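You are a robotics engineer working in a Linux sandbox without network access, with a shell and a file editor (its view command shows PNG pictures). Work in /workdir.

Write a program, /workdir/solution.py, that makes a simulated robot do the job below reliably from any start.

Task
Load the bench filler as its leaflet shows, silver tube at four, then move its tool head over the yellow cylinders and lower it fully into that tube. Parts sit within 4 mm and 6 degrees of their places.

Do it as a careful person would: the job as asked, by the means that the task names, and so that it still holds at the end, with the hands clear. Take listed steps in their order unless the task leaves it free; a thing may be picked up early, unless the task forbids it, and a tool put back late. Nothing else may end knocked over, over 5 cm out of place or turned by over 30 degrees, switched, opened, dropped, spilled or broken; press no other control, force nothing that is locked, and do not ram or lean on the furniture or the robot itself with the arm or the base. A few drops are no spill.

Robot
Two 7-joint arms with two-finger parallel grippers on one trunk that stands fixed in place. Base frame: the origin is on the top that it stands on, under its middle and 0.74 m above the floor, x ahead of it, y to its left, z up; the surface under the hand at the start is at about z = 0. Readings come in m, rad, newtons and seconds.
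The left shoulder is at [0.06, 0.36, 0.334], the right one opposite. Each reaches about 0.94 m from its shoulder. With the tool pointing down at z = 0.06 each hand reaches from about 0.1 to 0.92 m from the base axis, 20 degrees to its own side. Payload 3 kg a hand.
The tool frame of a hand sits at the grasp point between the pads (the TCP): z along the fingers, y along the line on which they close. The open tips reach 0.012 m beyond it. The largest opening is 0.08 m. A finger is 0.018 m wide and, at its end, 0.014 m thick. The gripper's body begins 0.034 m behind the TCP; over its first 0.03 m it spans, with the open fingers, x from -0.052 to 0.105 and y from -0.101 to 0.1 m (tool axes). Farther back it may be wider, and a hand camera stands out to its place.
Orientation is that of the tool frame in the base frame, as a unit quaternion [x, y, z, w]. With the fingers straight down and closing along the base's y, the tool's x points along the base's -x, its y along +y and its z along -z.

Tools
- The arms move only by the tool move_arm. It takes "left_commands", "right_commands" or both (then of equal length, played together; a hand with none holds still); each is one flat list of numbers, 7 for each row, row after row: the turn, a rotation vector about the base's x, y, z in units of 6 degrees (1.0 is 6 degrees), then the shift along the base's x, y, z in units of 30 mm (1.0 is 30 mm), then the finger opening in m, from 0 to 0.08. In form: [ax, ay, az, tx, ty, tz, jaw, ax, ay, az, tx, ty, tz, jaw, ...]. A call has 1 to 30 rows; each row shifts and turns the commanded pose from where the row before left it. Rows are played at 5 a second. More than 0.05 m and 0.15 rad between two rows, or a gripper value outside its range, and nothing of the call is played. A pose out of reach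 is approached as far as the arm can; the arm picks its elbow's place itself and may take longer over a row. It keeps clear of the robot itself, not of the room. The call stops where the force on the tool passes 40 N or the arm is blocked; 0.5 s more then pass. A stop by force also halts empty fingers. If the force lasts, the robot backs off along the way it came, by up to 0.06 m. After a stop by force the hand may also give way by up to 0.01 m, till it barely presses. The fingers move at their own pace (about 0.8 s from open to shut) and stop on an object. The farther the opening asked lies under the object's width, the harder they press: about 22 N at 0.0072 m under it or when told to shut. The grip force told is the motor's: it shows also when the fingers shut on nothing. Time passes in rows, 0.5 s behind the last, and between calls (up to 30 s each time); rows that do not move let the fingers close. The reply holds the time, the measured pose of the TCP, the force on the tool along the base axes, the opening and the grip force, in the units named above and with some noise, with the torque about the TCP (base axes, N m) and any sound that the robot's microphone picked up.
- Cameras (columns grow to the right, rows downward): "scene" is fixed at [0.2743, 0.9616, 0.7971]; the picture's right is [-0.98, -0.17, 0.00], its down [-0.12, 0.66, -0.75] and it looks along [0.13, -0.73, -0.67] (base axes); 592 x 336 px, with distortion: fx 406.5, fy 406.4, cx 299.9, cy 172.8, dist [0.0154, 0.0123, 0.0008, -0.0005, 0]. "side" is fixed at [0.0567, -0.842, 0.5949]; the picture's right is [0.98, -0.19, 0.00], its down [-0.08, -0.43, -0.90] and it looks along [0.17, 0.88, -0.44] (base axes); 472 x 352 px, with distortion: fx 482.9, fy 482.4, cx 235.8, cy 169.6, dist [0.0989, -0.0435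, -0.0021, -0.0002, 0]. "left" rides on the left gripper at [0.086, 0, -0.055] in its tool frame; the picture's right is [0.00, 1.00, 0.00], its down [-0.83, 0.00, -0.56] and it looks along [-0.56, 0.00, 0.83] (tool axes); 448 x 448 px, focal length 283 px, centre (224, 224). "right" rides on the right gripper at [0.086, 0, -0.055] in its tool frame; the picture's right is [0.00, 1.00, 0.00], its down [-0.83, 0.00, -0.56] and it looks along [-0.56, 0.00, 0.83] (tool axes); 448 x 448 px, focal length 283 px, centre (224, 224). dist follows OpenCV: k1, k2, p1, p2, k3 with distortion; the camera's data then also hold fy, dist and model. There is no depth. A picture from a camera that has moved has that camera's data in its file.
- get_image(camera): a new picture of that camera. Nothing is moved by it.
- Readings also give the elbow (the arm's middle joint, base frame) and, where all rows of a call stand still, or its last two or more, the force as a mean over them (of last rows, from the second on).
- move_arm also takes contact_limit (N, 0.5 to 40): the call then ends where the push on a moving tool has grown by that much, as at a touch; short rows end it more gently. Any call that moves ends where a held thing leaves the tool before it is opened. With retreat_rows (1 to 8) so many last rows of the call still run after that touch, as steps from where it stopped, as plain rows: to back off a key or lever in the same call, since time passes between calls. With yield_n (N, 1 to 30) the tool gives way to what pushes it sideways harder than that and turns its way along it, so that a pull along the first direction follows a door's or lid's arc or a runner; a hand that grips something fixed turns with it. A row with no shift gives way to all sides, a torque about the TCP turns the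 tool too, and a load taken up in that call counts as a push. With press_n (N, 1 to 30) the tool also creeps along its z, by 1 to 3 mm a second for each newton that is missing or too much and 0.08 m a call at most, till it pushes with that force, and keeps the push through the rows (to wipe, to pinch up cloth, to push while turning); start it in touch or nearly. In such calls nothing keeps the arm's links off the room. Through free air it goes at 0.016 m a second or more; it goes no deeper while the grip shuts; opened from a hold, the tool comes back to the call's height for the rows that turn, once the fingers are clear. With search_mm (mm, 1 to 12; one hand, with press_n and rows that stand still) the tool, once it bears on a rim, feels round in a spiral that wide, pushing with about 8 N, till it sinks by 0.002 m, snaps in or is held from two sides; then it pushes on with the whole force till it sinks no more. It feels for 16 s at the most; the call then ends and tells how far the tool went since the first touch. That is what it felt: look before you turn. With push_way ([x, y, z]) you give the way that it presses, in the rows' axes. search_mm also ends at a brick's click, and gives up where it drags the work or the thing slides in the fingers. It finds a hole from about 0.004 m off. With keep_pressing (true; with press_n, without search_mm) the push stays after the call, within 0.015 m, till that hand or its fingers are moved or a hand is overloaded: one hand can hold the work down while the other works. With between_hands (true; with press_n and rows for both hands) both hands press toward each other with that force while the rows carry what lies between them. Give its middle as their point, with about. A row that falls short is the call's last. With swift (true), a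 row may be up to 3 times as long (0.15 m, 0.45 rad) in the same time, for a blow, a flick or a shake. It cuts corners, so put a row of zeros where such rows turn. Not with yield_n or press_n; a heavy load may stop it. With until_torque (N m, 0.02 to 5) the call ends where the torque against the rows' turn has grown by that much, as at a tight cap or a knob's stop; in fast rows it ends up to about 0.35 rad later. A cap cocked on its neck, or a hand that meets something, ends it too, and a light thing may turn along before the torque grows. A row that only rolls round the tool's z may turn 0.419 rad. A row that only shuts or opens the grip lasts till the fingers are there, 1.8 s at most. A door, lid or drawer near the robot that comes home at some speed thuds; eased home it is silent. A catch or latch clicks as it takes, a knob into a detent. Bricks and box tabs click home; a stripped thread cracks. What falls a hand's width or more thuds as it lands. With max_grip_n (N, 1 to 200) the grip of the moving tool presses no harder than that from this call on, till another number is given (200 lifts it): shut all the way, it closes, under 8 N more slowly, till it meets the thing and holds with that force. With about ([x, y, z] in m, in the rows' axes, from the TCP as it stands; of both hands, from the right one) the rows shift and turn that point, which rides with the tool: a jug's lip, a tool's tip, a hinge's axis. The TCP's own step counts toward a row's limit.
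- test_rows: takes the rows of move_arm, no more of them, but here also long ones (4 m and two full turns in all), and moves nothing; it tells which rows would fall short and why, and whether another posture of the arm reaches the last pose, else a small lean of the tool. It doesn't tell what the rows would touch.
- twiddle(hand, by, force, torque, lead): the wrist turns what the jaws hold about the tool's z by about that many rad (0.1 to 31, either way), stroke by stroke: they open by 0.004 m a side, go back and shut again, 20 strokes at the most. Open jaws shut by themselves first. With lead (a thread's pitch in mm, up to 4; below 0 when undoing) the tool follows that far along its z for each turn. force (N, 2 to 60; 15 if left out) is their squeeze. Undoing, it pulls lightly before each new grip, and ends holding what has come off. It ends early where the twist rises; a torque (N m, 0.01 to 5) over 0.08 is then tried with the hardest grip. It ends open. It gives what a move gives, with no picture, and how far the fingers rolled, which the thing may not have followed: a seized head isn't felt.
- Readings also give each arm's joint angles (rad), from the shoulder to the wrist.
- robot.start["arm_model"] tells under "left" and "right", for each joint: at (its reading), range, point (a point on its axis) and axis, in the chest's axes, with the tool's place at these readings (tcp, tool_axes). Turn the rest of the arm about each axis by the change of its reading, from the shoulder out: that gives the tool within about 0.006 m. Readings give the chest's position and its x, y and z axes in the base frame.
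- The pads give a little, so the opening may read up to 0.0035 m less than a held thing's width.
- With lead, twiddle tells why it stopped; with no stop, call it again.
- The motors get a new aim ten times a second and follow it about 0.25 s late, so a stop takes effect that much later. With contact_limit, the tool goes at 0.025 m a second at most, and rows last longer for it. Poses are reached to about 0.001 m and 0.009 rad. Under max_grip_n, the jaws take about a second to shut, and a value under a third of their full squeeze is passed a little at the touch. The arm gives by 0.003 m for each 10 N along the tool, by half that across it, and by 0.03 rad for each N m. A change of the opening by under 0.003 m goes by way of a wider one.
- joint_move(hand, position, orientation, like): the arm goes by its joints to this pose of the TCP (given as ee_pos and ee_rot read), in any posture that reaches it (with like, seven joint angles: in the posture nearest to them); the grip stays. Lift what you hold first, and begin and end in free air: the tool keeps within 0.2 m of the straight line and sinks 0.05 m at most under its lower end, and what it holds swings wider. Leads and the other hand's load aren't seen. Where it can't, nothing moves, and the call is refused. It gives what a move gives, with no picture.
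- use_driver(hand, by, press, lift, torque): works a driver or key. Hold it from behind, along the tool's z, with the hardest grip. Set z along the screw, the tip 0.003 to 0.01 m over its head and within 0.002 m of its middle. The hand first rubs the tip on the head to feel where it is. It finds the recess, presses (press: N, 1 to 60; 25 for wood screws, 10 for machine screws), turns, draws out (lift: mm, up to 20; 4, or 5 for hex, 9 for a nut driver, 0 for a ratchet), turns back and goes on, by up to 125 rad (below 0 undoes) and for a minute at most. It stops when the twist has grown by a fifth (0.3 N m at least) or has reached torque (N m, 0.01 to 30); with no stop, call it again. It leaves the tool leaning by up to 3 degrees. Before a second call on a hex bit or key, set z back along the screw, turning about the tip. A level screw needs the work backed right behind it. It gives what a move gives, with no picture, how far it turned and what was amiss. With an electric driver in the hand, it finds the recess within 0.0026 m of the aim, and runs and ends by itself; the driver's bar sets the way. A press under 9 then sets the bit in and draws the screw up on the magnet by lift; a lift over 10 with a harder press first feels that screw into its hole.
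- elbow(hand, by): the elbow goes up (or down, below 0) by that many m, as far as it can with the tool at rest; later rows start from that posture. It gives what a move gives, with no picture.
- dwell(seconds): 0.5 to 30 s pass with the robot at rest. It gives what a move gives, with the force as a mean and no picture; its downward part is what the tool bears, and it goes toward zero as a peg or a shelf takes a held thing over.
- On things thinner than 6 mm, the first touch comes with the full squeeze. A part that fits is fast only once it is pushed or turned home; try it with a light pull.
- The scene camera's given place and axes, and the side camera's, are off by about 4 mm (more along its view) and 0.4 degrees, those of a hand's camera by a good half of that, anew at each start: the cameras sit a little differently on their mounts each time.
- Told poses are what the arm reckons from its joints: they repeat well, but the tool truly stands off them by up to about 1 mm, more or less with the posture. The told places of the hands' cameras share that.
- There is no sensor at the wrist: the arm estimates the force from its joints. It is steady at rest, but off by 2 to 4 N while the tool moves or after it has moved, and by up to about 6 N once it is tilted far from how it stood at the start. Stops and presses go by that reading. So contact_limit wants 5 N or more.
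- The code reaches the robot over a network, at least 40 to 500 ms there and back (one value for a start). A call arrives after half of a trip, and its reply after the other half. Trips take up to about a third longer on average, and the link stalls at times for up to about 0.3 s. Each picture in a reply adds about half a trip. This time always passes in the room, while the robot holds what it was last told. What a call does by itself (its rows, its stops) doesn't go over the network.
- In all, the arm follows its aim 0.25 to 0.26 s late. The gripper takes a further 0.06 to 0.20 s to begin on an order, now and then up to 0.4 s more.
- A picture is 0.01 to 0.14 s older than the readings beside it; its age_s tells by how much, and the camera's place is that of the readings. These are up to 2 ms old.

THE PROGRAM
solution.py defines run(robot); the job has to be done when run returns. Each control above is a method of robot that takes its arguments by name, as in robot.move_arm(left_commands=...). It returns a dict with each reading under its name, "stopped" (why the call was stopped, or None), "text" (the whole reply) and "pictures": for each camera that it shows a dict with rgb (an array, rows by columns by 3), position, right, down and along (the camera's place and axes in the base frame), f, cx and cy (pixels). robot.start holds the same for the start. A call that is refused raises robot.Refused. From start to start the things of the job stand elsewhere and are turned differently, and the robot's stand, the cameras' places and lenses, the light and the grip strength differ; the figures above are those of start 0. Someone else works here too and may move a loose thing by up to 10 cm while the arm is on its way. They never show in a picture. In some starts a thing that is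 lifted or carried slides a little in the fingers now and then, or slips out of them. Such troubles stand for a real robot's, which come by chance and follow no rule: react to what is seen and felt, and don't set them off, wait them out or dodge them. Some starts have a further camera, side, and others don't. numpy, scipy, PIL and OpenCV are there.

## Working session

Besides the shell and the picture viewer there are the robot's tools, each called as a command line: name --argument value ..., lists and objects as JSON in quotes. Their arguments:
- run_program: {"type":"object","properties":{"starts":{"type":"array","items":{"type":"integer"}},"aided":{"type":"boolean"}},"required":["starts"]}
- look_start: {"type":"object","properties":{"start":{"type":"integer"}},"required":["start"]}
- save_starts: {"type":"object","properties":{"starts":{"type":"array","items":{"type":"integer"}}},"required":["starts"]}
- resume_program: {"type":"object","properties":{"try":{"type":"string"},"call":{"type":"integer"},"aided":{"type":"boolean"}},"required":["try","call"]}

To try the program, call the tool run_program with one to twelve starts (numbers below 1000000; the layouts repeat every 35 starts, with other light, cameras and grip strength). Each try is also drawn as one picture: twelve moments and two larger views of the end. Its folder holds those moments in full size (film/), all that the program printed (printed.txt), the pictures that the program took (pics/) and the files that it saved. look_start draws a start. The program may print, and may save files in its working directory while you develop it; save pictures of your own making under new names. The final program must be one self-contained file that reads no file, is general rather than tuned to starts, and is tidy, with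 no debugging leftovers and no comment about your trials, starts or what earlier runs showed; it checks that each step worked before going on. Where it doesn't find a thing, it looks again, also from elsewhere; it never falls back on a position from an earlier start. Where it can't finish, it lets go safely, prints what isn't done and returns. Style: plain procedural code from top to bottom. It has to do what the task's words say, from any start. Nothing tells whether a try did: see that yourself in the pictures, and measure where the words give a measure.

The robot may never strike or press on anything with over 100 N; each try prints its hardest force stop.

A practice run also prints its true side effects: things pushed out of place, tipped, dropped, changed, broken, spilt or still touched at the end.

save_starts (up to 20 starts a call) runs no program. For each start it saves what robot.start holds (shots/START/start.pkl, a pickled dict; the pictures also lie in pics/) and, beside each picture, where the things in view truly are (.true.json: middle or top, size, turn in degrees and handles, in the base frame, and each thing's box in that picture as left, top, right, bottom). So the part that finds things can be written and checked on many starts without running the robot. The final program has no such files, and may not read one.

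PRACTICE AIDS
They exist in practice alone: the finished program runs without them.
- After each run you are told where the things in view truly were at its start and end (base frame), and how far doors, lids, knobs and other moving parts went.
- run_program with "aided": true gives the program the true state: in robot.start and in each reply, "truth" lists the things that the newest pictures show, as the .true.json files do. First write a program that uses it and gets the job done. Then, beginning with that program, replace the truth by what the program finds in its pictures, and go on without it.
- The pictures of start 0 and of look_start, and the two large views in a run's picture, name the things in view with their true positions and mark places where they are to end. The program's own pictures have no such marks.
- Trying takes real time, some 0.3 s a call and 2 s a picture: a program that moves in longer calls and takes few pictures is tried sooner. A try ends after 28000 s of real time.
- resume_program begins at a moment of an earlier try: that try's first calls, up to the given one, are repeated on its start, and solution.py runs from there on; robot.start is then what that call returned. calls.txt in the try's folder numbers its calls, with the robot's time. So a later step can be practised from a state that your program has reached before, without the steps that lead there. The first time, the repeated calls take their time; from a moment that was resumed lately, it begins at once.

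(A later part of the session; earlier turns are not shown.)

View /workdir/v/a.png

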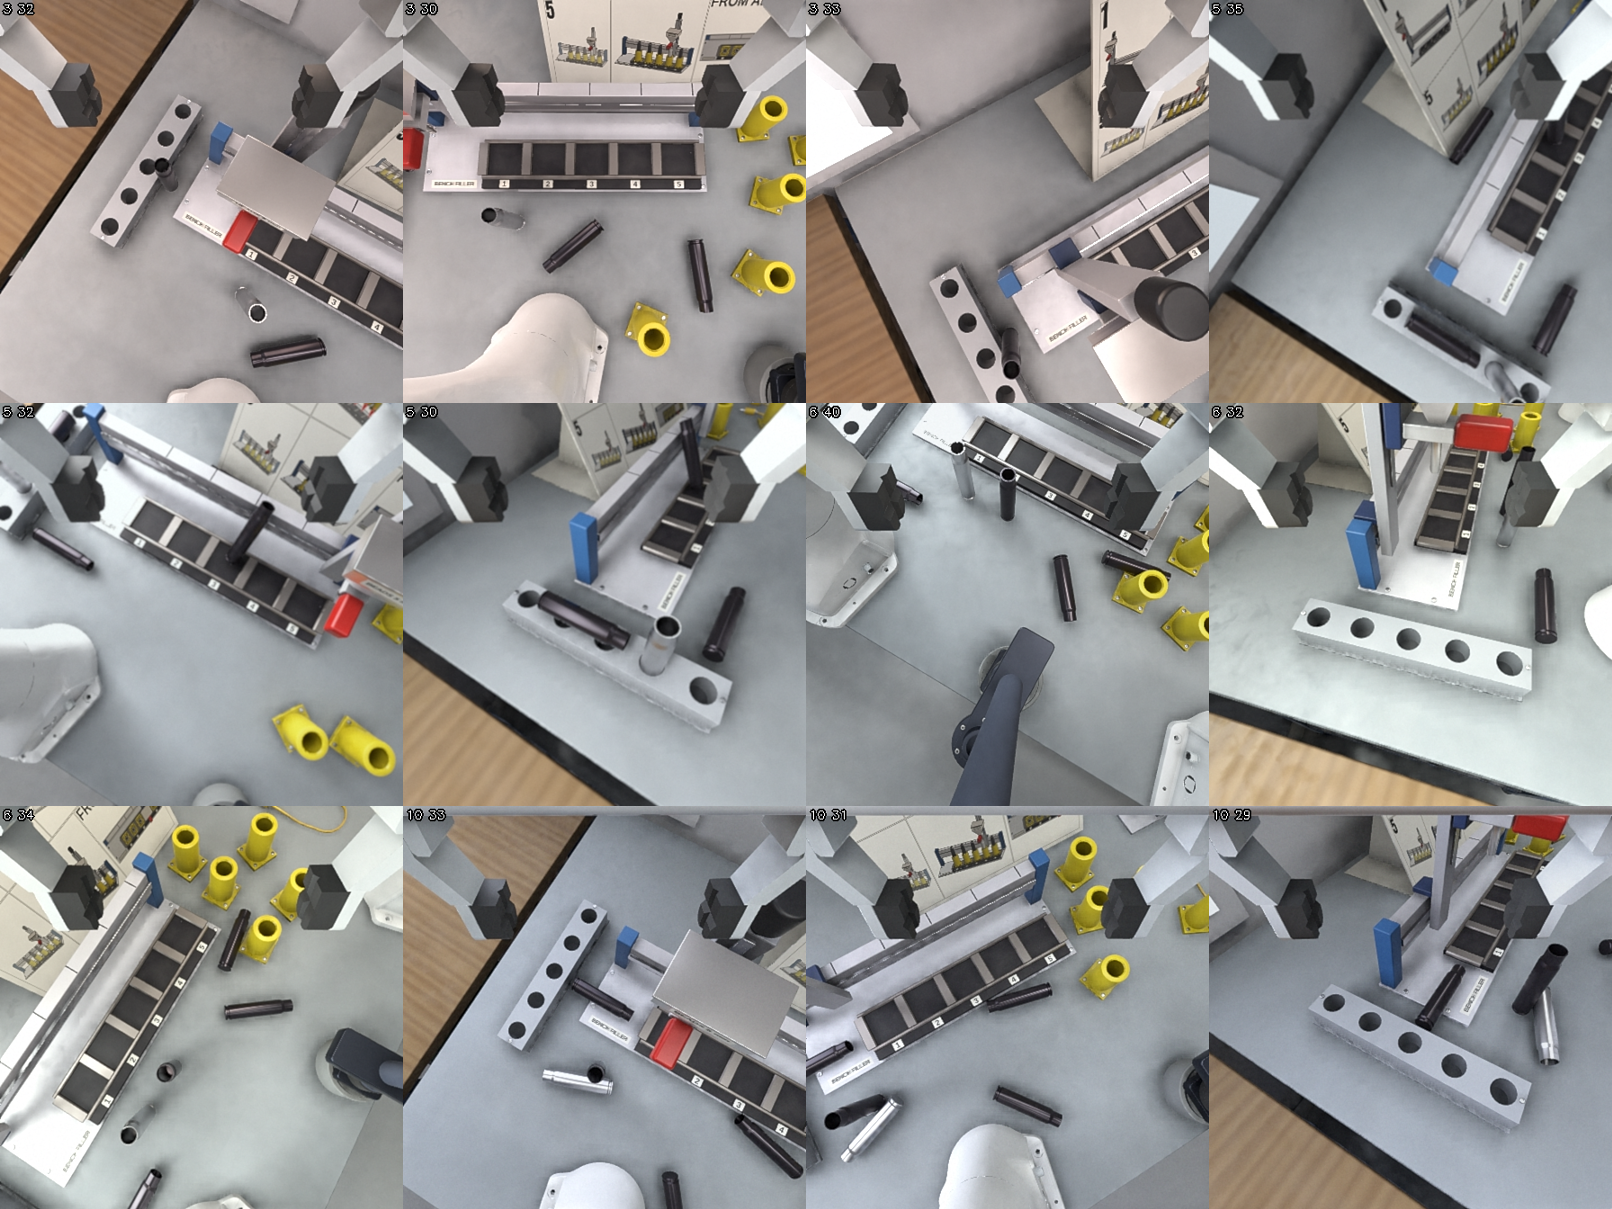

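```bash
cd /workdir && ls && wc -l src/*.py && cat mk.sh && cat src/a_head.py src/b_kin.py
```

```text
data.py
dev.py
geo.py
lib0.py
m1.py
m2.py
mk.sh
mont.py
pics
runs
shots
sim.py
solution.py
src
start0
t1.py
t10.py
t11.py
t12.py
t13.py
t14.py
t15.py
t16.py
t2.py
t3.py
t4.py
t5.py
t6.py
t7.py
t8.py
t9.py
t_disc.py
t_held.py
t_lie.py
t_plan.py
tab.py
tab2.py
v
   111 src/a_head.py
   274 src/b_kin.py
   220 src/c_move.py
   120 src/d_plan.py
    48 src/dbg.py
   263 src/e_see.py
    68 src/exp1.py
    57 src/exp2.py
   108 src/exp3.py
    26 src/exp4.py
    17 src/exp5.py
   251 src/f_find.py
   457 src/g_main.py
  2020 total
#!/bin/bash
cd /workdir
if [ "$1" = final ]; then cat src/{a_head,b_kin,c_move,d_plan,e_see,f_find,g_main}.py | grep -v '#DBG' > solution.py
else cat src/{a_head,b_kin,c_move,d_plan,e_see,f_find,g_main}.py ${1:+src/$1.py} src/dbg.py > solution.py; fi
python -c "import solution" && (python -m pyflakes solution.py 2>/dev/null; wc -l solution.py)
"""Load the bench filler as its leaflet shows, then lower its head into the silver tube.

The leaflet's order: five yellow holders into the nests, a tube into each holder (the silver
one at four), the carriage to four, the head down. Lengths are in m, angles in rad unless
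they are named degrees, and a pose is a 4 x 4 matrix in the base frame.
"""
import heapq
import itertools

import cv2
import numpy as np
from scipy import ndimage
from scipy.optimize import least_squares
from scipy.spatial.transform import Rotation

# The filler, in a frame on the table under nest 3: x toward the rail, y toward nest 1.
PITCH = 0.076
NEST_Y = {n: (3 - n) * PITCH for n in range(1, 6)}
PLATE_TOP, NEST_FLOOR, NEST_RIM = 0.009, 0.016, 0.022
LABEL_X, LABEL_Z = -0.044, 0.0163
LABELS = np.array([(LABEL_X, y, LABEL_Z) for y in NEST_Y.values()])
CARRIAGE_HOME = 0.255
KNOB_X, KNOB_Z, KNOB_TOP, KNOB_RADIUS = 0.054, 0.308, 0.321, 0.014
HANDLE_X, HANDLE_Z, HANDLE_TOP, HEAD_STROKE = -0.039, 0.21, 0.2195, 0.04
RACK_X, RACK_Y, RACK_PITCH, RACK_FLOOR, RACK_TOP = -0.005, 0.375, 0.058, 0.005, 0.036
SILVER_NEST = 4

# The parts, in a frame at the middle of the foot with z up the axis.
HOLDER_HEIGHT, HOLDER_RADIUS, BORE_RADIUS, BORE_FLOOR = 0.07, 0.0225, 0.014, 0.012
FLANGE_HALF, FLANGE_HEIGHT = 0.028, 0.0095
TUBE_HEIGHT, TUBE_RADIUS, NECK_RADIUS = 0.115, 0.013, 0.0109

# The arms. The left one is the mirror image of the right one.
HANDS = ("left", "right")
OTHER = {"left": "right", "right": "left"}
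PARKED = np.array([-0.7, -0.35, 0.0, 1.9, 0.0, 1.59, 0.0])
UPPER_ARM = np.array([0.0825, 0.0, 0.316])
FOREARM = np.array([-0.0825, 0.0, 0.384])
WRIST = np.array([-0.088, 0.0, 0.207])
MIRROR = {"left": np.array([1.0, -1.0, 1.0]), "right": np.ones(3)}
DOWN = np.diag([-1.0, 1.0, -1.0])
UP = np.array([0.0, 0.0, 1.0])
OPEN = 0.08
CAMERA = np.array([[0, -0.827, -0.5622, 0.086], [1, 0, 0, 0], [0, -0.5622, 0.827, -0.055],
                   [0, 0, 0, 1]])


# ---------------------------------------------------------------- geometry

def turn(axis, angle):
    """Rotation matrices about the axis 0, 1 or 2, for one angle or an array of them."""
    angle = np.asarray(angle, float)
    i, j = (axis + 1) % 3, (axis + 2) % 3
    rot = np.zeros(angle.shape + (3, 3))
    rot[..., axis, axis] = 1
    rot[..., i, i] = rot[..., j, j] = np.cos(angle)
    rot[..., j, i] = np.sin(angle)
    rot[..., i, j] = -rot[..., j, i]
    return rot


def frame(origin=(0, 0, 0), rot=np.eye(3)):
    pose = np.eye(4)
    pose[:3, :3], pose[:3, 3] = rot, origin
    return pose


def inverse(pose):
    return frame(-pose[:3, :3].T @ pose[:3, 3], pose[:3, :3].T)


def shifted(pose, by):
    return frame(pose[:3, 3] + by, pose[:3, :3])


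def nudged(pose, step):
    """The pose after a shift and a turn, six numbers in its own axes."""
    return pose @ frame(step[:3], Rotation.from_rotvec(step[3:]).as_matrix())


def apply(pose, points):
    return np.asarray(points, float) @ pose[:3, :3].T + pose[:3, 3]


def difference(a, b):
    """The shift and the rotation vector, in base axes, that lead from pose a to pose b."""
    return b[:3, 3] - a[:3, 3], Rotation.from_matrix(b[:3, :3] @ a[:3, :3].T).as_rotvec()


def length(v):
    return np.sqrt(np.sum(np.square(v), axis=-1))


def unit(v):
    return v / np.maximum(length(v), 1e-12)[..., None]


def pointing(yaw_degrees, lean_degrees=0.0):
    """Tool axes: fingers down, the hand leaning to its camera's side, then turned about z."""
    return turn(2, np.radians(yaw_degrees)) @ turn(1, -np.radians(lean_degrees)) @ DOWN


def tilt(pose):
    return np.arccos(np.clip(pose[2, 2], -1, 1))


def upright(pose, height):
    """The pose stood straight at a height, with its place and heading kept."""
    return frame((*pose[:2, 3], height), turn(2, np.arctan2(pose[1, 0], pose[0, 0])))


# ---------------------------------------------------------------- kinematics

def links(q):
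    """Origins and axes of a right arm's links, from its shoulder, for rows of joint angles."""
    rots = [turn(2, q[..., 0])]
    for k in range(1, 7):
        rots.append(rots[-1] @ turn(2 - k % 2, q[..., k]))
    elbow = rots[2] @ UPPER_ARM
    wrist = elbow + rots[3] @ FOREARM
    tcp = wrist + rots[5] @ WRIST
    return [0 * tcp] * 3 + [elbow, wrist, wrist, tcp], rots


def to_arm(job, hand, pose):
    """A base pose as a right arm with its shoulder at the origin would see it."""
    m = MIRROR[hand]
    return frame((pose[:3, 3] - job["shoulder"][hand]) * m, pose[:3, :3] * np.outer(m, m))


def tool_at(job, hand, q):
    origins, rots = links(q)
    m = MIRROR[hand]
    return frame(origins[6] * m + job["shoulder"][hand], rots[6] * np.outer(m, m))


def strain(job, q):
    """How awkward postures are: near a joint's limit, or with the elbow swung aside."""
    room = np.minimum(q - job["range"][:, 0], job["range"][:, 1] - q)
    wanted = np.array([0.5, 0.4, 0.5, 0.2, 0.5, 0.4, 0.4])
    cost = 3.5 * np.sum(np.maximum(0, 1 - room / wanted) ** 2, axis=-1)
    cost = cost + 0.15 * q[..., 2] ** 2 + 0.2 * q[..., 4] ** 2 + 0.03 * q[..., 0] ** 2
    cost = cost + 4 * np.maximum(0, 1.2 - q[..., 3]) ** 2
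    return np.where((room.min(axis=-1) > 0.02) & (q[..., 3] > 0.65), cost, np.inf)


def postures(job, hand, pose):
    """The joint angles that reach a pose, one set for each of many angles of the last joint."""
    goal = to_arm(job, hand, pose)
    q7 = np.tile(np.linspace(*job["range"][6], 96), 2)
    branch = np.repeat([1.0, -1.0], 96)
    rot6 = goal[:3, :3] @ turn(2, -q7)
    wrist = goal[:3, 3] - rot6 @ WRIST
    a, b = length(UPPER_ARM), length(FOREARM)
    with np.errstate(invalid="ignore"):
        q4 = (np.arccos((length(wrist) ** 2 - a * a - b * b) / (2 * a * b))
              + np.arcsin(UPPER_ARM[0] / a) - np.arcsin(FOREARM[0] / b))
        in4 = FOREARM + turn(1, -q4) @ UPPER_ARM
        in6 = np.einsum("nij,ni->nj", rot6, wrist)
        q6 = (branch * np.arccos(in4[:, 2] / np.hypot(in6[:, 0], in6[:, 2]))
              - np.arctan2(in6[:, 0], in6[:, 2]))
        q6 = (q6 + 1.8) % (2 * np.pi) - 1.8
        in5 = np.einsum("nij,nj->ni", turn(1, q6), in6)
        q5 = np.angle((in4[:, 0] + 1j * in4[:, 1]) * (in5[:, 0] - 1j * in5[:, 1]))
        rot3 = rot6 @ turn(1, -q6) @ turn(2, -q5) @ turn(1, -q4)
        q = np.vstack([np.column_stack([
            np.arctan2(s * rot3[:, 1, 2], s * rot3[:, 0, 2]), s * np.arccos(rot3[:, 2, 2]),
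            np.arctan2(s * rot3[:, 2, 1], -s * rot3[:, 2, 0]), q4, q5, q6, q7]) for s in (1, -1)])
        cost = strain(job, q)
    order = np.argsort(cost)
    return q[order[cost[order] < 7]]


def follow(job, hand, q, poses):
    """The postures in which the arm passes through nearby poses from q, or None."""
    track = []
    for pose in poses:
        goal = to_arm(job, hand, pose)
        for _ in range(25):
            origins, rots = links(q)
            error = np.concatenate(difference(frame(origins[6], rots[6]), goal))
            if length(error) < 3e-4:
                break
            axes = np.array([rots[k][:, 2 - k % 2] for k in range(7)])
            jacobian = np.hstack([np.cross(axes, origins[6] - np.array(origins)), axes]).T
            room = np.minimum(q - job["range"][:, 0], job["range"][:, 1] - q)
            ease = np.clip(room / 0.15, 0.05, 1) ** 2
            step = ease * (jacobian.T @ np.linalg.solve(
                (jacobian * ease) @ jacobian.T + 1e-5 * np.eye(6), error))
            q = q + step * min(1.0, 0.2 / np.abs(step).max())
        else:
            return None
        if not np.isfinite(strain(job, q)):
            return None
        track.append(q)
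    return np.array(track)


# ---------------------------------------------------------------- room to move

def balls(start, end, count, radius):
    return np.column_stack([np.linspace(start, end, count), np.full(count, radius)])


def hand_balls(jaw):
    """Balls (x, y, z, radius) that fill the hand, in the tool frame of a right arm."""
    parts = [balls((x, -0.09, -0.045), (x, 0.09, -0.045), 15, 0.0125) for x in (-0.01, 0.01)]
    parts += [balls((0, -0.08, z), (0, 0.08, z), 9, 0.026) for z in (-0.062, -0.083)]
    parts += [balls((0, 0.085, -0.105), (0, 0.06, -0.105), 2, 0.023),
              balls((0, 0, -0.085), (0, 0, -0.085), 1, 0.036),
              balls((0, 0, -0.12), (0, 0, -0.15), 2, 0.047),
              balls((-0.012, -0.068, -0.118), (0.012, -0.068, -0.118), 2, 0.023),
              balls((-0.039, 0, -0.05), (-0.039, 0, -0.07), 2, 0.018),
              balls((0.04, 0, -0.084), (0.07, 0, -0.072), 3, 0.01),
              balls((0.093, 0, -0.062), (0.093, 0, -0.062), 1, 0.02)]
    for s in (-1, 1):
        parts += [balls((x, s * (jaw / 2 + 0.007), -0.005), (x, s * (jaw / 2 + 0.007), 0.005),
                        2, 0.0075) for x in (-0.003, 0.003)]
        parts.append(balls((0, s * (jaw / 2 + 0.012), -0.016),
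                           (0, s * (jaw / 2 + 0.015), -0.028), 2, 0.012))
    return np.vstack(parts)


LINK_BALLS = {
    3: np.vstack([balls((0, -0.05, 0), (0, 0.05, 0), 2, 0.065),
                  balls((-0.07, 0, 0.06), (-0.0825, 0, 0.17), 3, 0.062)]),
    4: np.vstack([balls((0, 0.06, -0.17), (0, 0.09, -0.06), 4, 0.038),
                  balls((0, 0.04, 0), (0, 0.078, 0), 2, 0.056)]),
    5: np.vstack([balls((0, -0.012, 0), (-0.04, -0.008, -0.005), 2, 0.053),
                  balls((-0.088, 0, 0.03), (-0.088, 0, -0.055), 4, 0.047)]),
}


def arm_balls(job, hand, q, jaw, load=None):
    """Centres (postures x balls x 3) and radii of an arm and of a load given in its tool frame."""
    origins, rots = links(np.atleast_2d(q))
    groups = list(LINK_BALLS.items()) + [(6, hand_balls(jaw))]
    if load is not None:
        groups.append((6, load * np.append(MIRROR[hand], 1)))
    centres = np.concatenate([b[:, :3] @ rots[k].transpose(0, 2, 1) + origins[k][:, None]
                              for k, b in groups], axis=1)
    return (centres * MIRROR[hand] + job["shoulder"][hand],
            np.concatenate([b[:, 3] for _, b in groups]))


def part_balls(kind, pose):
    if kind == "holder":
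        edge = FLANGE_HALF - 0.005
        found = np.vstack([balls((0, 0, 0.024), (0, 0, 0.056), 3, 0.025)]
                          + [balls((x, -edge, 0.005), (x, edge, 0.005), 4, 0.007)
                             for x in np.linspace(-edge, edge, 4)])
    else:
        found = balls((0, 0, 0.01), (0, 0, TUBE_HEIGHT - 0.01), 9, TUBE_RADIUS + 0.001)
    return np.column_stack([apply(pose, found[:, :3]), found[:, 3]])


def box(pose, x, y, z, rounding=0.0):
    """A solid between limits in a pose's axes; the rounding of its upright edges makes rods."""
    limits = np.array([x, y, z], float)
    half = (limits[:, 1] - limits[:, 0]) / 2 - [rounding, rounding, 0]
    return inverse(pose @ frame(limits.mean(axis=1))), half, rounding


def rod(pose, radius, z):
    return box(pose, (-radius, radius), (-radius, radius), z, radius)


def layer(height):
    return box(frame(), (-2, 2), (-2, 2), (-1, height))


def part_solids(part):
    if part["kind"] == "holder":
        side = (-FLANGE_HALF, FLANGE_HALF)
        return [rod(part["pose"], HOLDER_RADIUS, (0, HOLDER_HEIGHT)),
                box(part["pose"], side, side, (0, FLANGE_HEIGHT))]
    return [rod(part["pose"], TUBE_RADIUS, (0, TUBE_HEIGHT))]


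def filler_solids(job):
    """The filler and what is fixed round it, by name."""
    base = job["filler"]
    carriage = base @ frame((0, job["carriage"], 0))
    head = carriage @ frame((0, 0, -job["lowered"]))
    return {
        "plate": box(base, (-0.058, 0.096), (-0.197, 0.305), (0, PLATE_TOP)),
        "tray": box(base, (-0.053, 0.036), (-0.197, 0.197), (0, NEST_RIM)),
        "rail": box(base, (0.062, 0.094), (-0.19, 0.3), (0.055, 0.105)),
        "near post": box(base, (0.064, 0.096), (-0.197, -0.17), (0, 0.111)),
        "far post": box(base, (0.064, 0.096), (0.272, 0.302), (0, 0.111)),
        "slide": box(carriage, (0.06, 0.1), (-0.02, 0.02), (0.055, 0.115)),
        "column": box(carriage, (0.04, 0.067), (-0.015, 0.015), (0.05, 0.287)),
        "knob": rod(carriage @ frame((KNOB_X, 0, 0)), KNOB_RADIUS, (0.287, KNOB_TOP)),
        "hopper": box(head, (-0.029, 0.029), (-0.041, 0.041), (0.25, 0.288)),
        "funnel": box(head, (-0.022, 0.045), (-0.028, 0.028), (0.225, 0.25)),
        "bracket": box(head, (-0.022, 0.045), (-0.014, 0.014), (0.192, 0.225)),
        "handle": box(head, (-0.063, -0.022), (-0.011, 0.011), (0.2, HANDLE_TOP)),
        "nozzle": rod(head, 0.006, (0.169, 0.2)),
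        "rack": box(base @ frame((RACK_X, RACK_Y, 0)), (-0.147, 0.147), (-0.026, 0.026),
                    (0, RACK_TOP)),
        "leaflets": box(base @ frame((0.135, 0, 0), turn(1, 0.63)), (0, 0.2), (-1.1, 0.115),
                        (0, 0.33)),
        "test plate": box(base, (0.085, 0.2), (-1.1, -0.43), (0, 0.05)),
        "hoses": box(base, (-0.22, 0.09), (-1.1, -0.47), (0, 0.016)),
        "wall": box(base, (0.41, 0.6), (-1.5, 1.5), (0, 1.5)),
    }


def room_solids(job):
    """The robot's own mast and the feet of its arms."""
    solids = [rod(frame(), 0.05, (0, 0.09)),
              box(frame(), (-0.12, 0.06), (-0.035, 0.035), (0.04, 0.1)),
              rod(frame((0, 0, 0.05), turn(1, -0.26)), 0.04, (0, 1.2))]
    for shoulder in job["shoulder"].values():
        foot = frame(shoulder * [1, 1, 0])
        solids += [box(foot, (-0.155, 0.078), (-0.097, 0.097), (0, 0.05), 0.07),
                   rod(foot, 0.072, (0, 0.22)), rod(foot, 0.1, (0.22, 0.4))]
    return solids


def scenery(job, without=()):
    """All that stands on the table, but for the named pieces and parts."""
    solids = room_solids(job)
    if job["filler"] is not None:
        solids += [s for name, s in filler_solids(job).items() if name not in without]
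    for part in job["parts"]:
        if part["name"] not in without:
            solids += part_solids(part)
    return solids


def obstacles(job, hand, without=()):
    """What an arm keeps off: the scenery, a zone round each shoulder, and the table while unseen."""
    solids = [rod(frame(shoulder), 0.108, (-0.29, 0.07)) for shoulder in job["shoulder"].values()]
    solids.append(rod(frame(job["shoulder"][OTHER[hand]]), 0.145, (-0.13, 0.4)))
    if job["filler"] is None:
        solids.append(box(frame(), (0.2, 1), (-1, 1), (0, KNOB_TOP)))
    return solids + scenery(job, without)


def arm_solids(job, hand):
    origins, rots = links(joints(job, hand))
    m = MIRROR[hand]
    return [box(frame(origins[k] * m + job["shoulder"][hand], rots[k] * np.outer(m, m)), x, y, z)
            for k, x, y, z in ((2, (-0.07, 0.15), (-0.12, 0.12), (0, 0.38)),
                               (3, (-0.16, 0.06), (-0.13, 0.13), (-0.06, 0.45)),
                               (6, (-0.07, 0.12), (-0.11, 0.11), (-0.3, 0.02)))]


def distance(solid, points):
    to_solid, half, rounding = solid
    over = np.abs(apply(to_solid, points)) - half
    flat = (np.hypot(np.maximum(over[..., 0], 0), np.maximum(over[..., 1], 0))
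            + np.minimum(np.maximum(over[..., 0], over[..., 1]), 0) - rounding)
    return (np.hypot(np.maximum(flat, 0), np.maximum(over[..., 2], 0))
            + np.minimum(np.maximum(flat, over[..., 2]), 0))


def gaps(centres, radii, solids, enough=0.03):
    """For each set of balls, its gap to the solids and the table, up to enough."""
    gap = np.minimum(enough, (centres[..., 2] - radii).min(axis=1) + 0.008)
    low = (centres - radii[:, None]).min(axis=1) - enough
    high = (centres + radii[:, None]).max(axis=1) + enough
    for solid in solids:
        to_solid, half, rounding = solid
        middle = -to_solid[:3, 3] @ to_solid[:3, :3]
        extent = (half + rounding) @ np.abs(to_solid[:3, :3])
        near = np.all((low < middle + extent) & (high > middle - extent), axis=1) & (gap > -0.01)
        if near.any():
            gap[near] = np.minimum(gap[near], (distance(solid, centres[near]) - radii).min(axis=1))
    return gap


def clearance(job, hand, q, solids, jaw, load=None, sweep=None):
    """The arm's gap in each posture, also while it is shifted from there by the sweep."""
    centres, radii = arm_balls(job, hand, q, jaw, load)
    gap = gaps(centres, radii, solids)
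    if sweep is not None:
        for share in np.linspace(0, 1, int(length(sweep) / 0.03) + 2)[1:]:
            free = gap > 0
            if free.any():
                gap[free] = np.minimum(gap[free], gaps(centres[free] + share * sweep, radii, solids))
    return gap
```

```bash
cd /workdir && cat src/c_move.py src/d_plan.py
```

```text
# ---------------------------------------------------------------- moving

def joints(job, hand):
    return np.array(job["now"][hand + "_joint angles"])


def tool(job, hand):
    now = job["now"]
    return frame(now[hand + "_ee_pos"], Rotation.from_quat(now[hand + "_ee_rot"]).as_matrix())


def opening(job, hand):
    return job["now"][hand + "_gripper_width"]


def force(job, hand):
    return np.array(job["now"][hand + "_contact_force"])


def play(job, hand, rows, **options):
    """Plays rows of (turn, shift) at the hand's set opening; returns why they were stopped."""
    rows = [[*np.degrees(w) / 6, *np.asarray(s) / 0.03, job["jaw"][hand]] for w, s in rows]
    for first in range(0, len(rows), 30):
        flat = np.ravel(rows[first:first + 30]).tolist()
        job["now"] = job["robot"].move_arm(**{hand + "_commands": flat}, **options)
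        if job["now"]["stopped"]:
            break
    return job["now"]["stopped"]


def still(count):
    return [(np.zeros(3), np.zeros(3))] * count


def straight(job, hand, goal, speed=0.1, **options):
    """Moves the tool on a straight line; returns why it was stopped, or None."""
    shift, swing = difference(job["aim"][hand], goal)
    count = int(max(length(shift) * 5 / speed, length(swing) / 0.08)) + 1
    stopped = play(job, hand, [(swing / count, shift / count)] * count, **options)
    short = length(difference(tool(job, hand), goal)[0]) > 0.008
    job["aim"][hand] = tool(job, hand) if stopped or short else goal
    return stopped


def above(job, hand, q, jaw, least, most):
    """The posture straight above q, as far between two heights as there is room, or None."""
    pose, solids = tool_at(job, hand, q), obstacles(job, hand)
    track = follow(job, hand, q, [shifted(pose, UP * least * s) for s in (0.5, 1)])
    if track is None:
        return None
    wanted = min(clearance(job, hand, track[-1], solids, jaw)[0], 0.015) - 0.001
    for height in np.linspace(least, most, int((most - least) / 0.02) + 2)[1:]:
        higher = follow(job, hand, track[-1], [shifted(pose, UP * height)])
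        if higher is None or clearance(job, hand, higher, solids, jaw)[0] < wanted:
            break
        track = higher
    return track[-1]


def rise(job, hand, least, most=0.0):
    """Lifts the tool straight up to a least height, and on to another as far as there is room."""
    aim = job["aim"][hand]
    least, most = np.maximum([least, max(least, most)], aim[2, 3]) - aim[2, 3]
    q = above(job, hand, joints(job, hand), opening(job, hand), least, most)
    if q is not None:
        least = (tool_at(job, hand, q) - tool_at(job, hand, joints(job, hand)))[2, 3]
    if least > 0.002:
        straight(job, hand, shifted(aim, UP * least))


def set_jaw(job, hand, width):
    if job["jaw"][hand] != width:
        job["jaw"][hand] = width
        play(job, hand, still(2))


def leg_is_free(job, hand, a, b, solids, load):
    """Whether the straight way in the joints keeps its distance; less is asked near tight ends."""
    jaw = max(job["jaw"][hand], opening(job, hand))
    centres, radii = arm_balls(job, hand, np.linspace(a, b, 7), jaw, load)
    way = length(np.diff(centres, axis=0)).sum(axis=0).max()
    for count in (7, int(way / 0.012) + 3):
        t = np.linspace(0, 1, count)
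        if count != 7:
            centres, radii = arm_balls(job, hand, a + t[:, None] * (b - a), jaw, load)
        gap = gaps(centres, radii, solids)
        ends, away = gap[[0, -1], None], way * np.array([t, 1 - t])
        wanted = np.minimum(np.maximum(ends, 0) + 0.06 * away, ends + 0.3 * away).min(axis=0)
        if np.any(gap < np.minimum(wanted - 0.003, 0.018)):
            return False
    return True


def detours(job, hand, start, goal, scatter):
    """Postures above and round the way between two postures, and some drawn back from the table."""
    random, first = job["random"], tool_at(job, hand, start)
    shift, swing = difference(first, tool_at(job, hand, goal))
    offsets = [(t, UP * height, np.zeros(3)) for t in (0, 0.5, 1) for height in (0.03, 0.07, 0.13, 0.2)]
    offsets += [(np.clip(random.uniform(-0.2, 1.2), 0, 1),
                 scatter * random.normal([0, 0, 0.03], [0.07, 0.05, 0.03]),
                 scatter * random.normal(0, [0.1, 0.1, 0.3])) for _ in range(200)]
    stops = np.linspace(start, goal, 5)
    stops[:, 0] += stops[:, 2]
    stops[:, 1:6] = (-0.5, 0, 2.0, 0, 1.64)
    for t, aside, twist in offsets:
        q = start + t * (goal - start)
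        rot = Rotation.from_rotvec(t * swing).as_matrix() @ first[:3, :3]
        if length(difference(frame(rot=rot), tool_at(job, hand, q))[1]) > 0.8:
            rot = tool_at(job, hand, q)[:3, :3]
        pose = frame(first[:3, 3] + t * shift + aside, Rotation.from_rotvec(twist).as_matrix() @ rot)
        track = follow(job, hand, q, [pose])
        if track is not None:
            stops = np.vstack([stops, track])
    return stops


def search(job, hand, stops, solids, load):
    """A short free chain of postures from the first stop to the second, or None."""
    half = length((links((stops[:, None] + stops) / 2)[0][6] - links(stops)[0][6]) * [1, 1, 2])
    cost = 0.2 + 0.1 * length(stops[:, None] - stops) + half + half.T
    before, queue = {}, [(0.0, 0.0, 0, 0)]
    while queue and 1 not in before:
        _, spent, i, j = heapq.heappop(queue)
        if j in before or j and not leg_is_free(job, hand, stops[i], stops[j], solids, load):
            continue
        before[j] = i
        nearest = np.argsort(cost[j])
        for k in {1, *nearest[:20], *nearest[20:80:3]} - set(before):
            heapq.heappush(queue, (spent + cost[j, k] + 1.2 * cost[k, 1], spent + cost[j, k], j, k))
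    if 1 not in before:
        return None
    chain, way = [1], []
    while chain[0] != 0:
        chain.insert(0, before[chain[0]])
    while len(chain) > 1:
        skip = next(k for k in range(len(chain) - 1, 0, -1) if k == 1 or (
            cost[chain[0], chain[k]] < cost[chain[:k], chain[1:k + 1]].sum()
            and leg_is_free(job, hand, stops[chain[0]], stops[chain[k]], solids, load)))
        chain = chain[skip:]
        way.append(stops[chain[0]])
    return way


def wander(job, hand, q, solids, load):
    """Postures that short random moves lead to from a cramped one, the roomier the likelier."""
    found = [q]
    for _ in range(150):
        q = min(job["random"].choice(found, 4), key=lambda q: strain(job, q) - 8 * links(q)[0][6][2])
        step = np.clip(q + job["random"].normal(0, 0.15, 7), *(job["range"] + [0.04, -0.04]).T)
        if (np.isfinite(strain(job, step)) and leg_is_free(job, hand, q, step, solids, load)
                and clearance(job, hand, step, solids, opening(job, hand), load)[0] > 0.008):
            found.append(step)
    return found[1:]


def route(job, hand, goal, solids, load):
    """Postures to pass through on a free way to the goal posture, or None."""
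    stops = [joints(job, hand), goal]
    path = links(np.linspace(*stops, 3))[0][6]
    direct = load is None or length(path[1] - (path[0] + path[2]) / 2) < 0.05
    if direct and leg_is_free(job, hand, *stops, solids, load):
        return [goal]
    for scatter in (1, 2, 4):
        more = detours(job, hand, stops[0], goal, scatter)
        gap = clearance(job, hand, more, solids, opening(job, hand), load)
        stops += list(more[np.isfinite(strain(job, more)) & (gap > 0.012)])
        for end in stops[:2] * (scatter > 1):
            stops += wander(job, hand, end, solids, load)
        way = search(job, hand, np.array(stops), solids, load)
        if way is not None:
            return way
    return None


def swing_to(job, hand, q, splits=3):
    """Moves an arm by its joints, in shorter legs where a long one sags or is refused."""
    path = links(np.linspace(joints(job, hand), q, 9))[0][6]
    sags = (path[:, 2].min() < path[[0, -1], 2].min() - 0.03
            or length(path - np.linspace(path[0], path[-1], 9)).max() > 0.15)
    if not sags:
        aim = tool_at(job, hand, q)
        try:
            job["now"] = job["robot"].joint_move(
                hand=hand, position=aim[:3, 3].tolist(), like=q.tolist(),
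                orientation=Rotation.from_matrix(aim[:3, :3]).as_quat().tolist())
            log(" jm", hand, aim[:3, 3], "qerr %.3f" % np.abs(joints(job, hand) - q).max())  #DBG
            there = not job["now"]["stopped"] and length(difference(tool(job, hand), aim)[0]) < 0.008
            job["aim"][hand] = aim if there else tool(job, hand)
            return there
        except job["robot"].Refused:
            pass
    return (splits > 0 and swing_to(job, hand, (joints(job, hand) + q) / 2, splits - 1)
            and swing_to(job, hand, q, splits - 1))


def travel(job, hand, goal, load=None):
    """Takes an arm to a posture, over any loose holder if it can; returns whether it got there."""
    centres, radii = arm_balls(job, hand, np.array([joints(job, hand), goal]), OPEN, load)
    floor = layer(min(HOLDER_HEIGHT, np.min(centres[..., 2] - radii) - 0.025))
    solids = obstacles(job, hand) + arm_solids(job, OTHER[hand]) + [floor]
    stops = route(job, hand, goal, solids, load)
    if stops is None: log("no route", hand, joints(job, hand), goal)  #DBG
    there = stops is not None and all(swing_to(job, hand, q) for q in stops)
    if not there:
        job["trouble"][hand].append(goal)
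    return there


def park(job, hand):
    return np.abs(joints(job, hand) - PARKED).max() < 0.3 or travel(job, hand, PARKED)


def bring(job, hand, goal, jaw):
    """Parks the other arm and takes an empty hand to a posture; returns whether it got there."""
    park(job, OTHER[hand])
    job["busy"] = hand
    set_jaw(job, hand, jaw)
    return travel(job, hand, goal)


# ---------------------------------------------------------------- choosing grips

GRIP_HEIGHT = {"holder": 0.058, "tube": 0.102}
WIDTH = {"holder": 2 * HOLDER_RADIUS, "tube": 0.025}
PICK_JAW = {"holder": 0.068, "tube": 0.042}
PUT_JAW = {"holder": 0.06, "tube": 0.04}
ENTRY = {"holder": 0.014, "tube": 0.068}
LEAST_RISE = {"holder": 0.04, "tube": 0.07}
RISE = {"holder": 0.05, "tube": 0.1}
PUSH = 0.07
HARD = 5.0
SPINS = np.arange(0, 360, 15)
SYMMETRY = {"holder": 90, "tube": 15}


def stances(job, hand, poses, solids, jaw, sweep=None):
    """Free postures for any of the tool poses: for each, the pose's index, its angles, its cost."""
    index, found = [], [np.zeros((0, 7))]
    for k, pose in enumerate(poses):
        if abs(pose[2, 1]) > 0.2:
            continue
        q = postures(job, hand, pose)
        q = q[strain(job, q) < strain(job, q[:1]) + 1.5]
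        q = q[np.sort(np.unique(np.round(q[:, [2, 4]] / 0.45), axis=0, return_index=True)[1])][:12]
        index += [k] * len(q)
        found.append(q)
    index, q = np.array(index, int), np.vstack(found)
    if not len(q):
        return index, q, np.zeros(0)
    gap = clearance(job, hand, q, solids, jaw, sweep=sweep)
    cost = strain(job, q) + 4 * np.maximum(0, 1 - gap / 0.014) ** 2 + 0.5 * (1 - gap / 0.03) ** 2
    for failed in job["trouble"][hand]:
        cost += 1.5 * np.exp(-(length(q - failed) / 0.7) ** 2)
    free = gap > 0.002
    return index[free], q[free], cost[free]


def is_free(job, hand, pose, jaw, without=()):
    """Whether the arm can take the tool from where it is to a pose nearby and has room there."""
    track = follow(job, hand, joints(job, hand), [pose])
    return (track is not None and clearance(job, hand, track, obstacles(job, hand, without), jaw,
                                            sweep=UP * 0.03)[0] > 0)


def cheapest(plans):
    return min(plans, key=lambda plan: plan["cost"], default=None)


def plan_pick(job, part, target):
    """The easiest way to take a part so that it can go to the target, or None."""
    kind, options = part["kind"], []
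    sweep = UP * LEAST_RISE[kind]
    standing = tilt(part["pose"]) < 0.3
    leans = (-20, -10, 0, 10, 20) if standing else (-90, -75, -60, -30, 0, 20, 35, 45, 55, 90)
    source = shifted(part["pose"], UP * 0.004 * (not standing))
    for hand, lean in itertools.product(HANDS, leans):
        solids = obstacles(job, hand, [part["name"]])
        grips = [frame(UP * GRIP_HEIGHT[kind], pointing(spin, lean)) for spin in SPINS]
        i, from_q, from_cost = stances(job, hand, source @ grips, solids, PICK_JAW[kind], sweep)
        if not len(i):
            continue
        j, to_q, to_cost = stances(job, hand, target @ grips, solids, PUT_JAW[kind], sweep)
        if not len(j):
            continue
        onward = to_cost + 0.3 * length(from_q[:, None] - to_q)
        onward[(SPINS[i, None] - SPINS[j]) % SYMMETRY[kind] != 0] = np.inf
        cost = (from_cost + onward.min(axis=1) + standing * max(-lean / 60, lean / 25)
                + 0.6 * (hand != job["busy"]))
        options += [(cost[k], hand, source @ grips[i[k]], from_q[k])
                    for k in np.argsort(cost)[:5] if np.isfinite(cost[k])]
    for cost, hand, pose, q in sorted(options, key=lambda option: option[0]):
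        hover = above(job, hand, q, PICK_JAW[kind], LEAST_RISE[kind], RISE[kind])
        if hover is not None:
            return {"part": part, "target": target, "hand": hand, "pose": pose, "hover": hover,
                    "cost": cost}
    return None


def plan_hovers(job, hand, poses, jaw, least, most, without=()):
    """(cost, hand, tool pose, posture above it) for the easiest of the tool poses."""
    index, q, cost = stances(job, hand, poses, obstacles(job, hand, without), jaw, UP * least)
    cost = cost + 0.3 * length(q - joints(job, hand)) + 0.6 * (hand != job["busy"])
    options = [(cost[k], hand, poses[index[k]], above(job, hand, q[k], jaw, least, most))
               for k in np.argsort(cost)[:8]]
    return [option for option in options if option[3] is not None]


def plan_push(job, part):
    """The easiest way to push a part with shut fingers to where it can be gripped, or None."""
    def gap(shift):
        return min(np.min(distance(solid, body[:, :3] + shift) - body[:, 3]) for solid in others)

    body, others = part_balls(part["kind"], part["pose"]), scenery(job, [part["name"]])
    middle, options = middle_of(part["kind"], part["pose"]), []
    heading = np.arctan2(part["pose"][1, 2], part["pose"][0, 2])
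    for angle in np.radians(range(0, 360, 30)):
        way = turn(2, heading + angle)[:, 0] * PUSH
        if min(gap(way * s) for s in (0.25, 0.5, 0.75, 1)) < min(gap(0), 0) - 0.002:
            continue
        end = shifted(part["pose"], way)
        then = plan_pick(job, {**part, "pose": end}, end)
        room = min(length(middle + way - foot * [1, 1, 0])
                   for foot in (np.zeros(3), *job["shoulder"].values()))
        price = min(then["cost"] / 2 if then else 6, 6) + 30 * max(0, 0.27 - room)
        back = next(middle - way * s for s in np.arange(0, 5, 0.02) if min(
            distance(solid, middle - way * s) for solid in part_solids(part)) > 0.017)
        poses = [frame(back + UP * up, pointing(np.degrees(heading) + yaw, lean)) @ frame(-UP * 0.005)
                 for up in (0.001, 0.013) for yaw in range(0, 360, 30) for lean in (-30, 0, 25, 40, 55)]
        for hand in HANDS:
            solids = obstacles(job, hand, [part["name"]])
            for cost, _, pose, hover in plan_hovers(job, hand, poses, 0, 0.06, 0.06):
                track = follow(job, hand, hover, [shifted(pose, way * s) for s in (0, 0.5, 1)])
                if track is not None and clearance(job, hand, track, solids, 0).min() > 0.002:
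                    options.append({"part": part, "way": way, "hand": hand, "pose": pose,
                                    "hover": hover,
                                    "cost": price + cost / 2 + abs(np.sin(2 * angle))})
                    break
    return cheapest(options)
```

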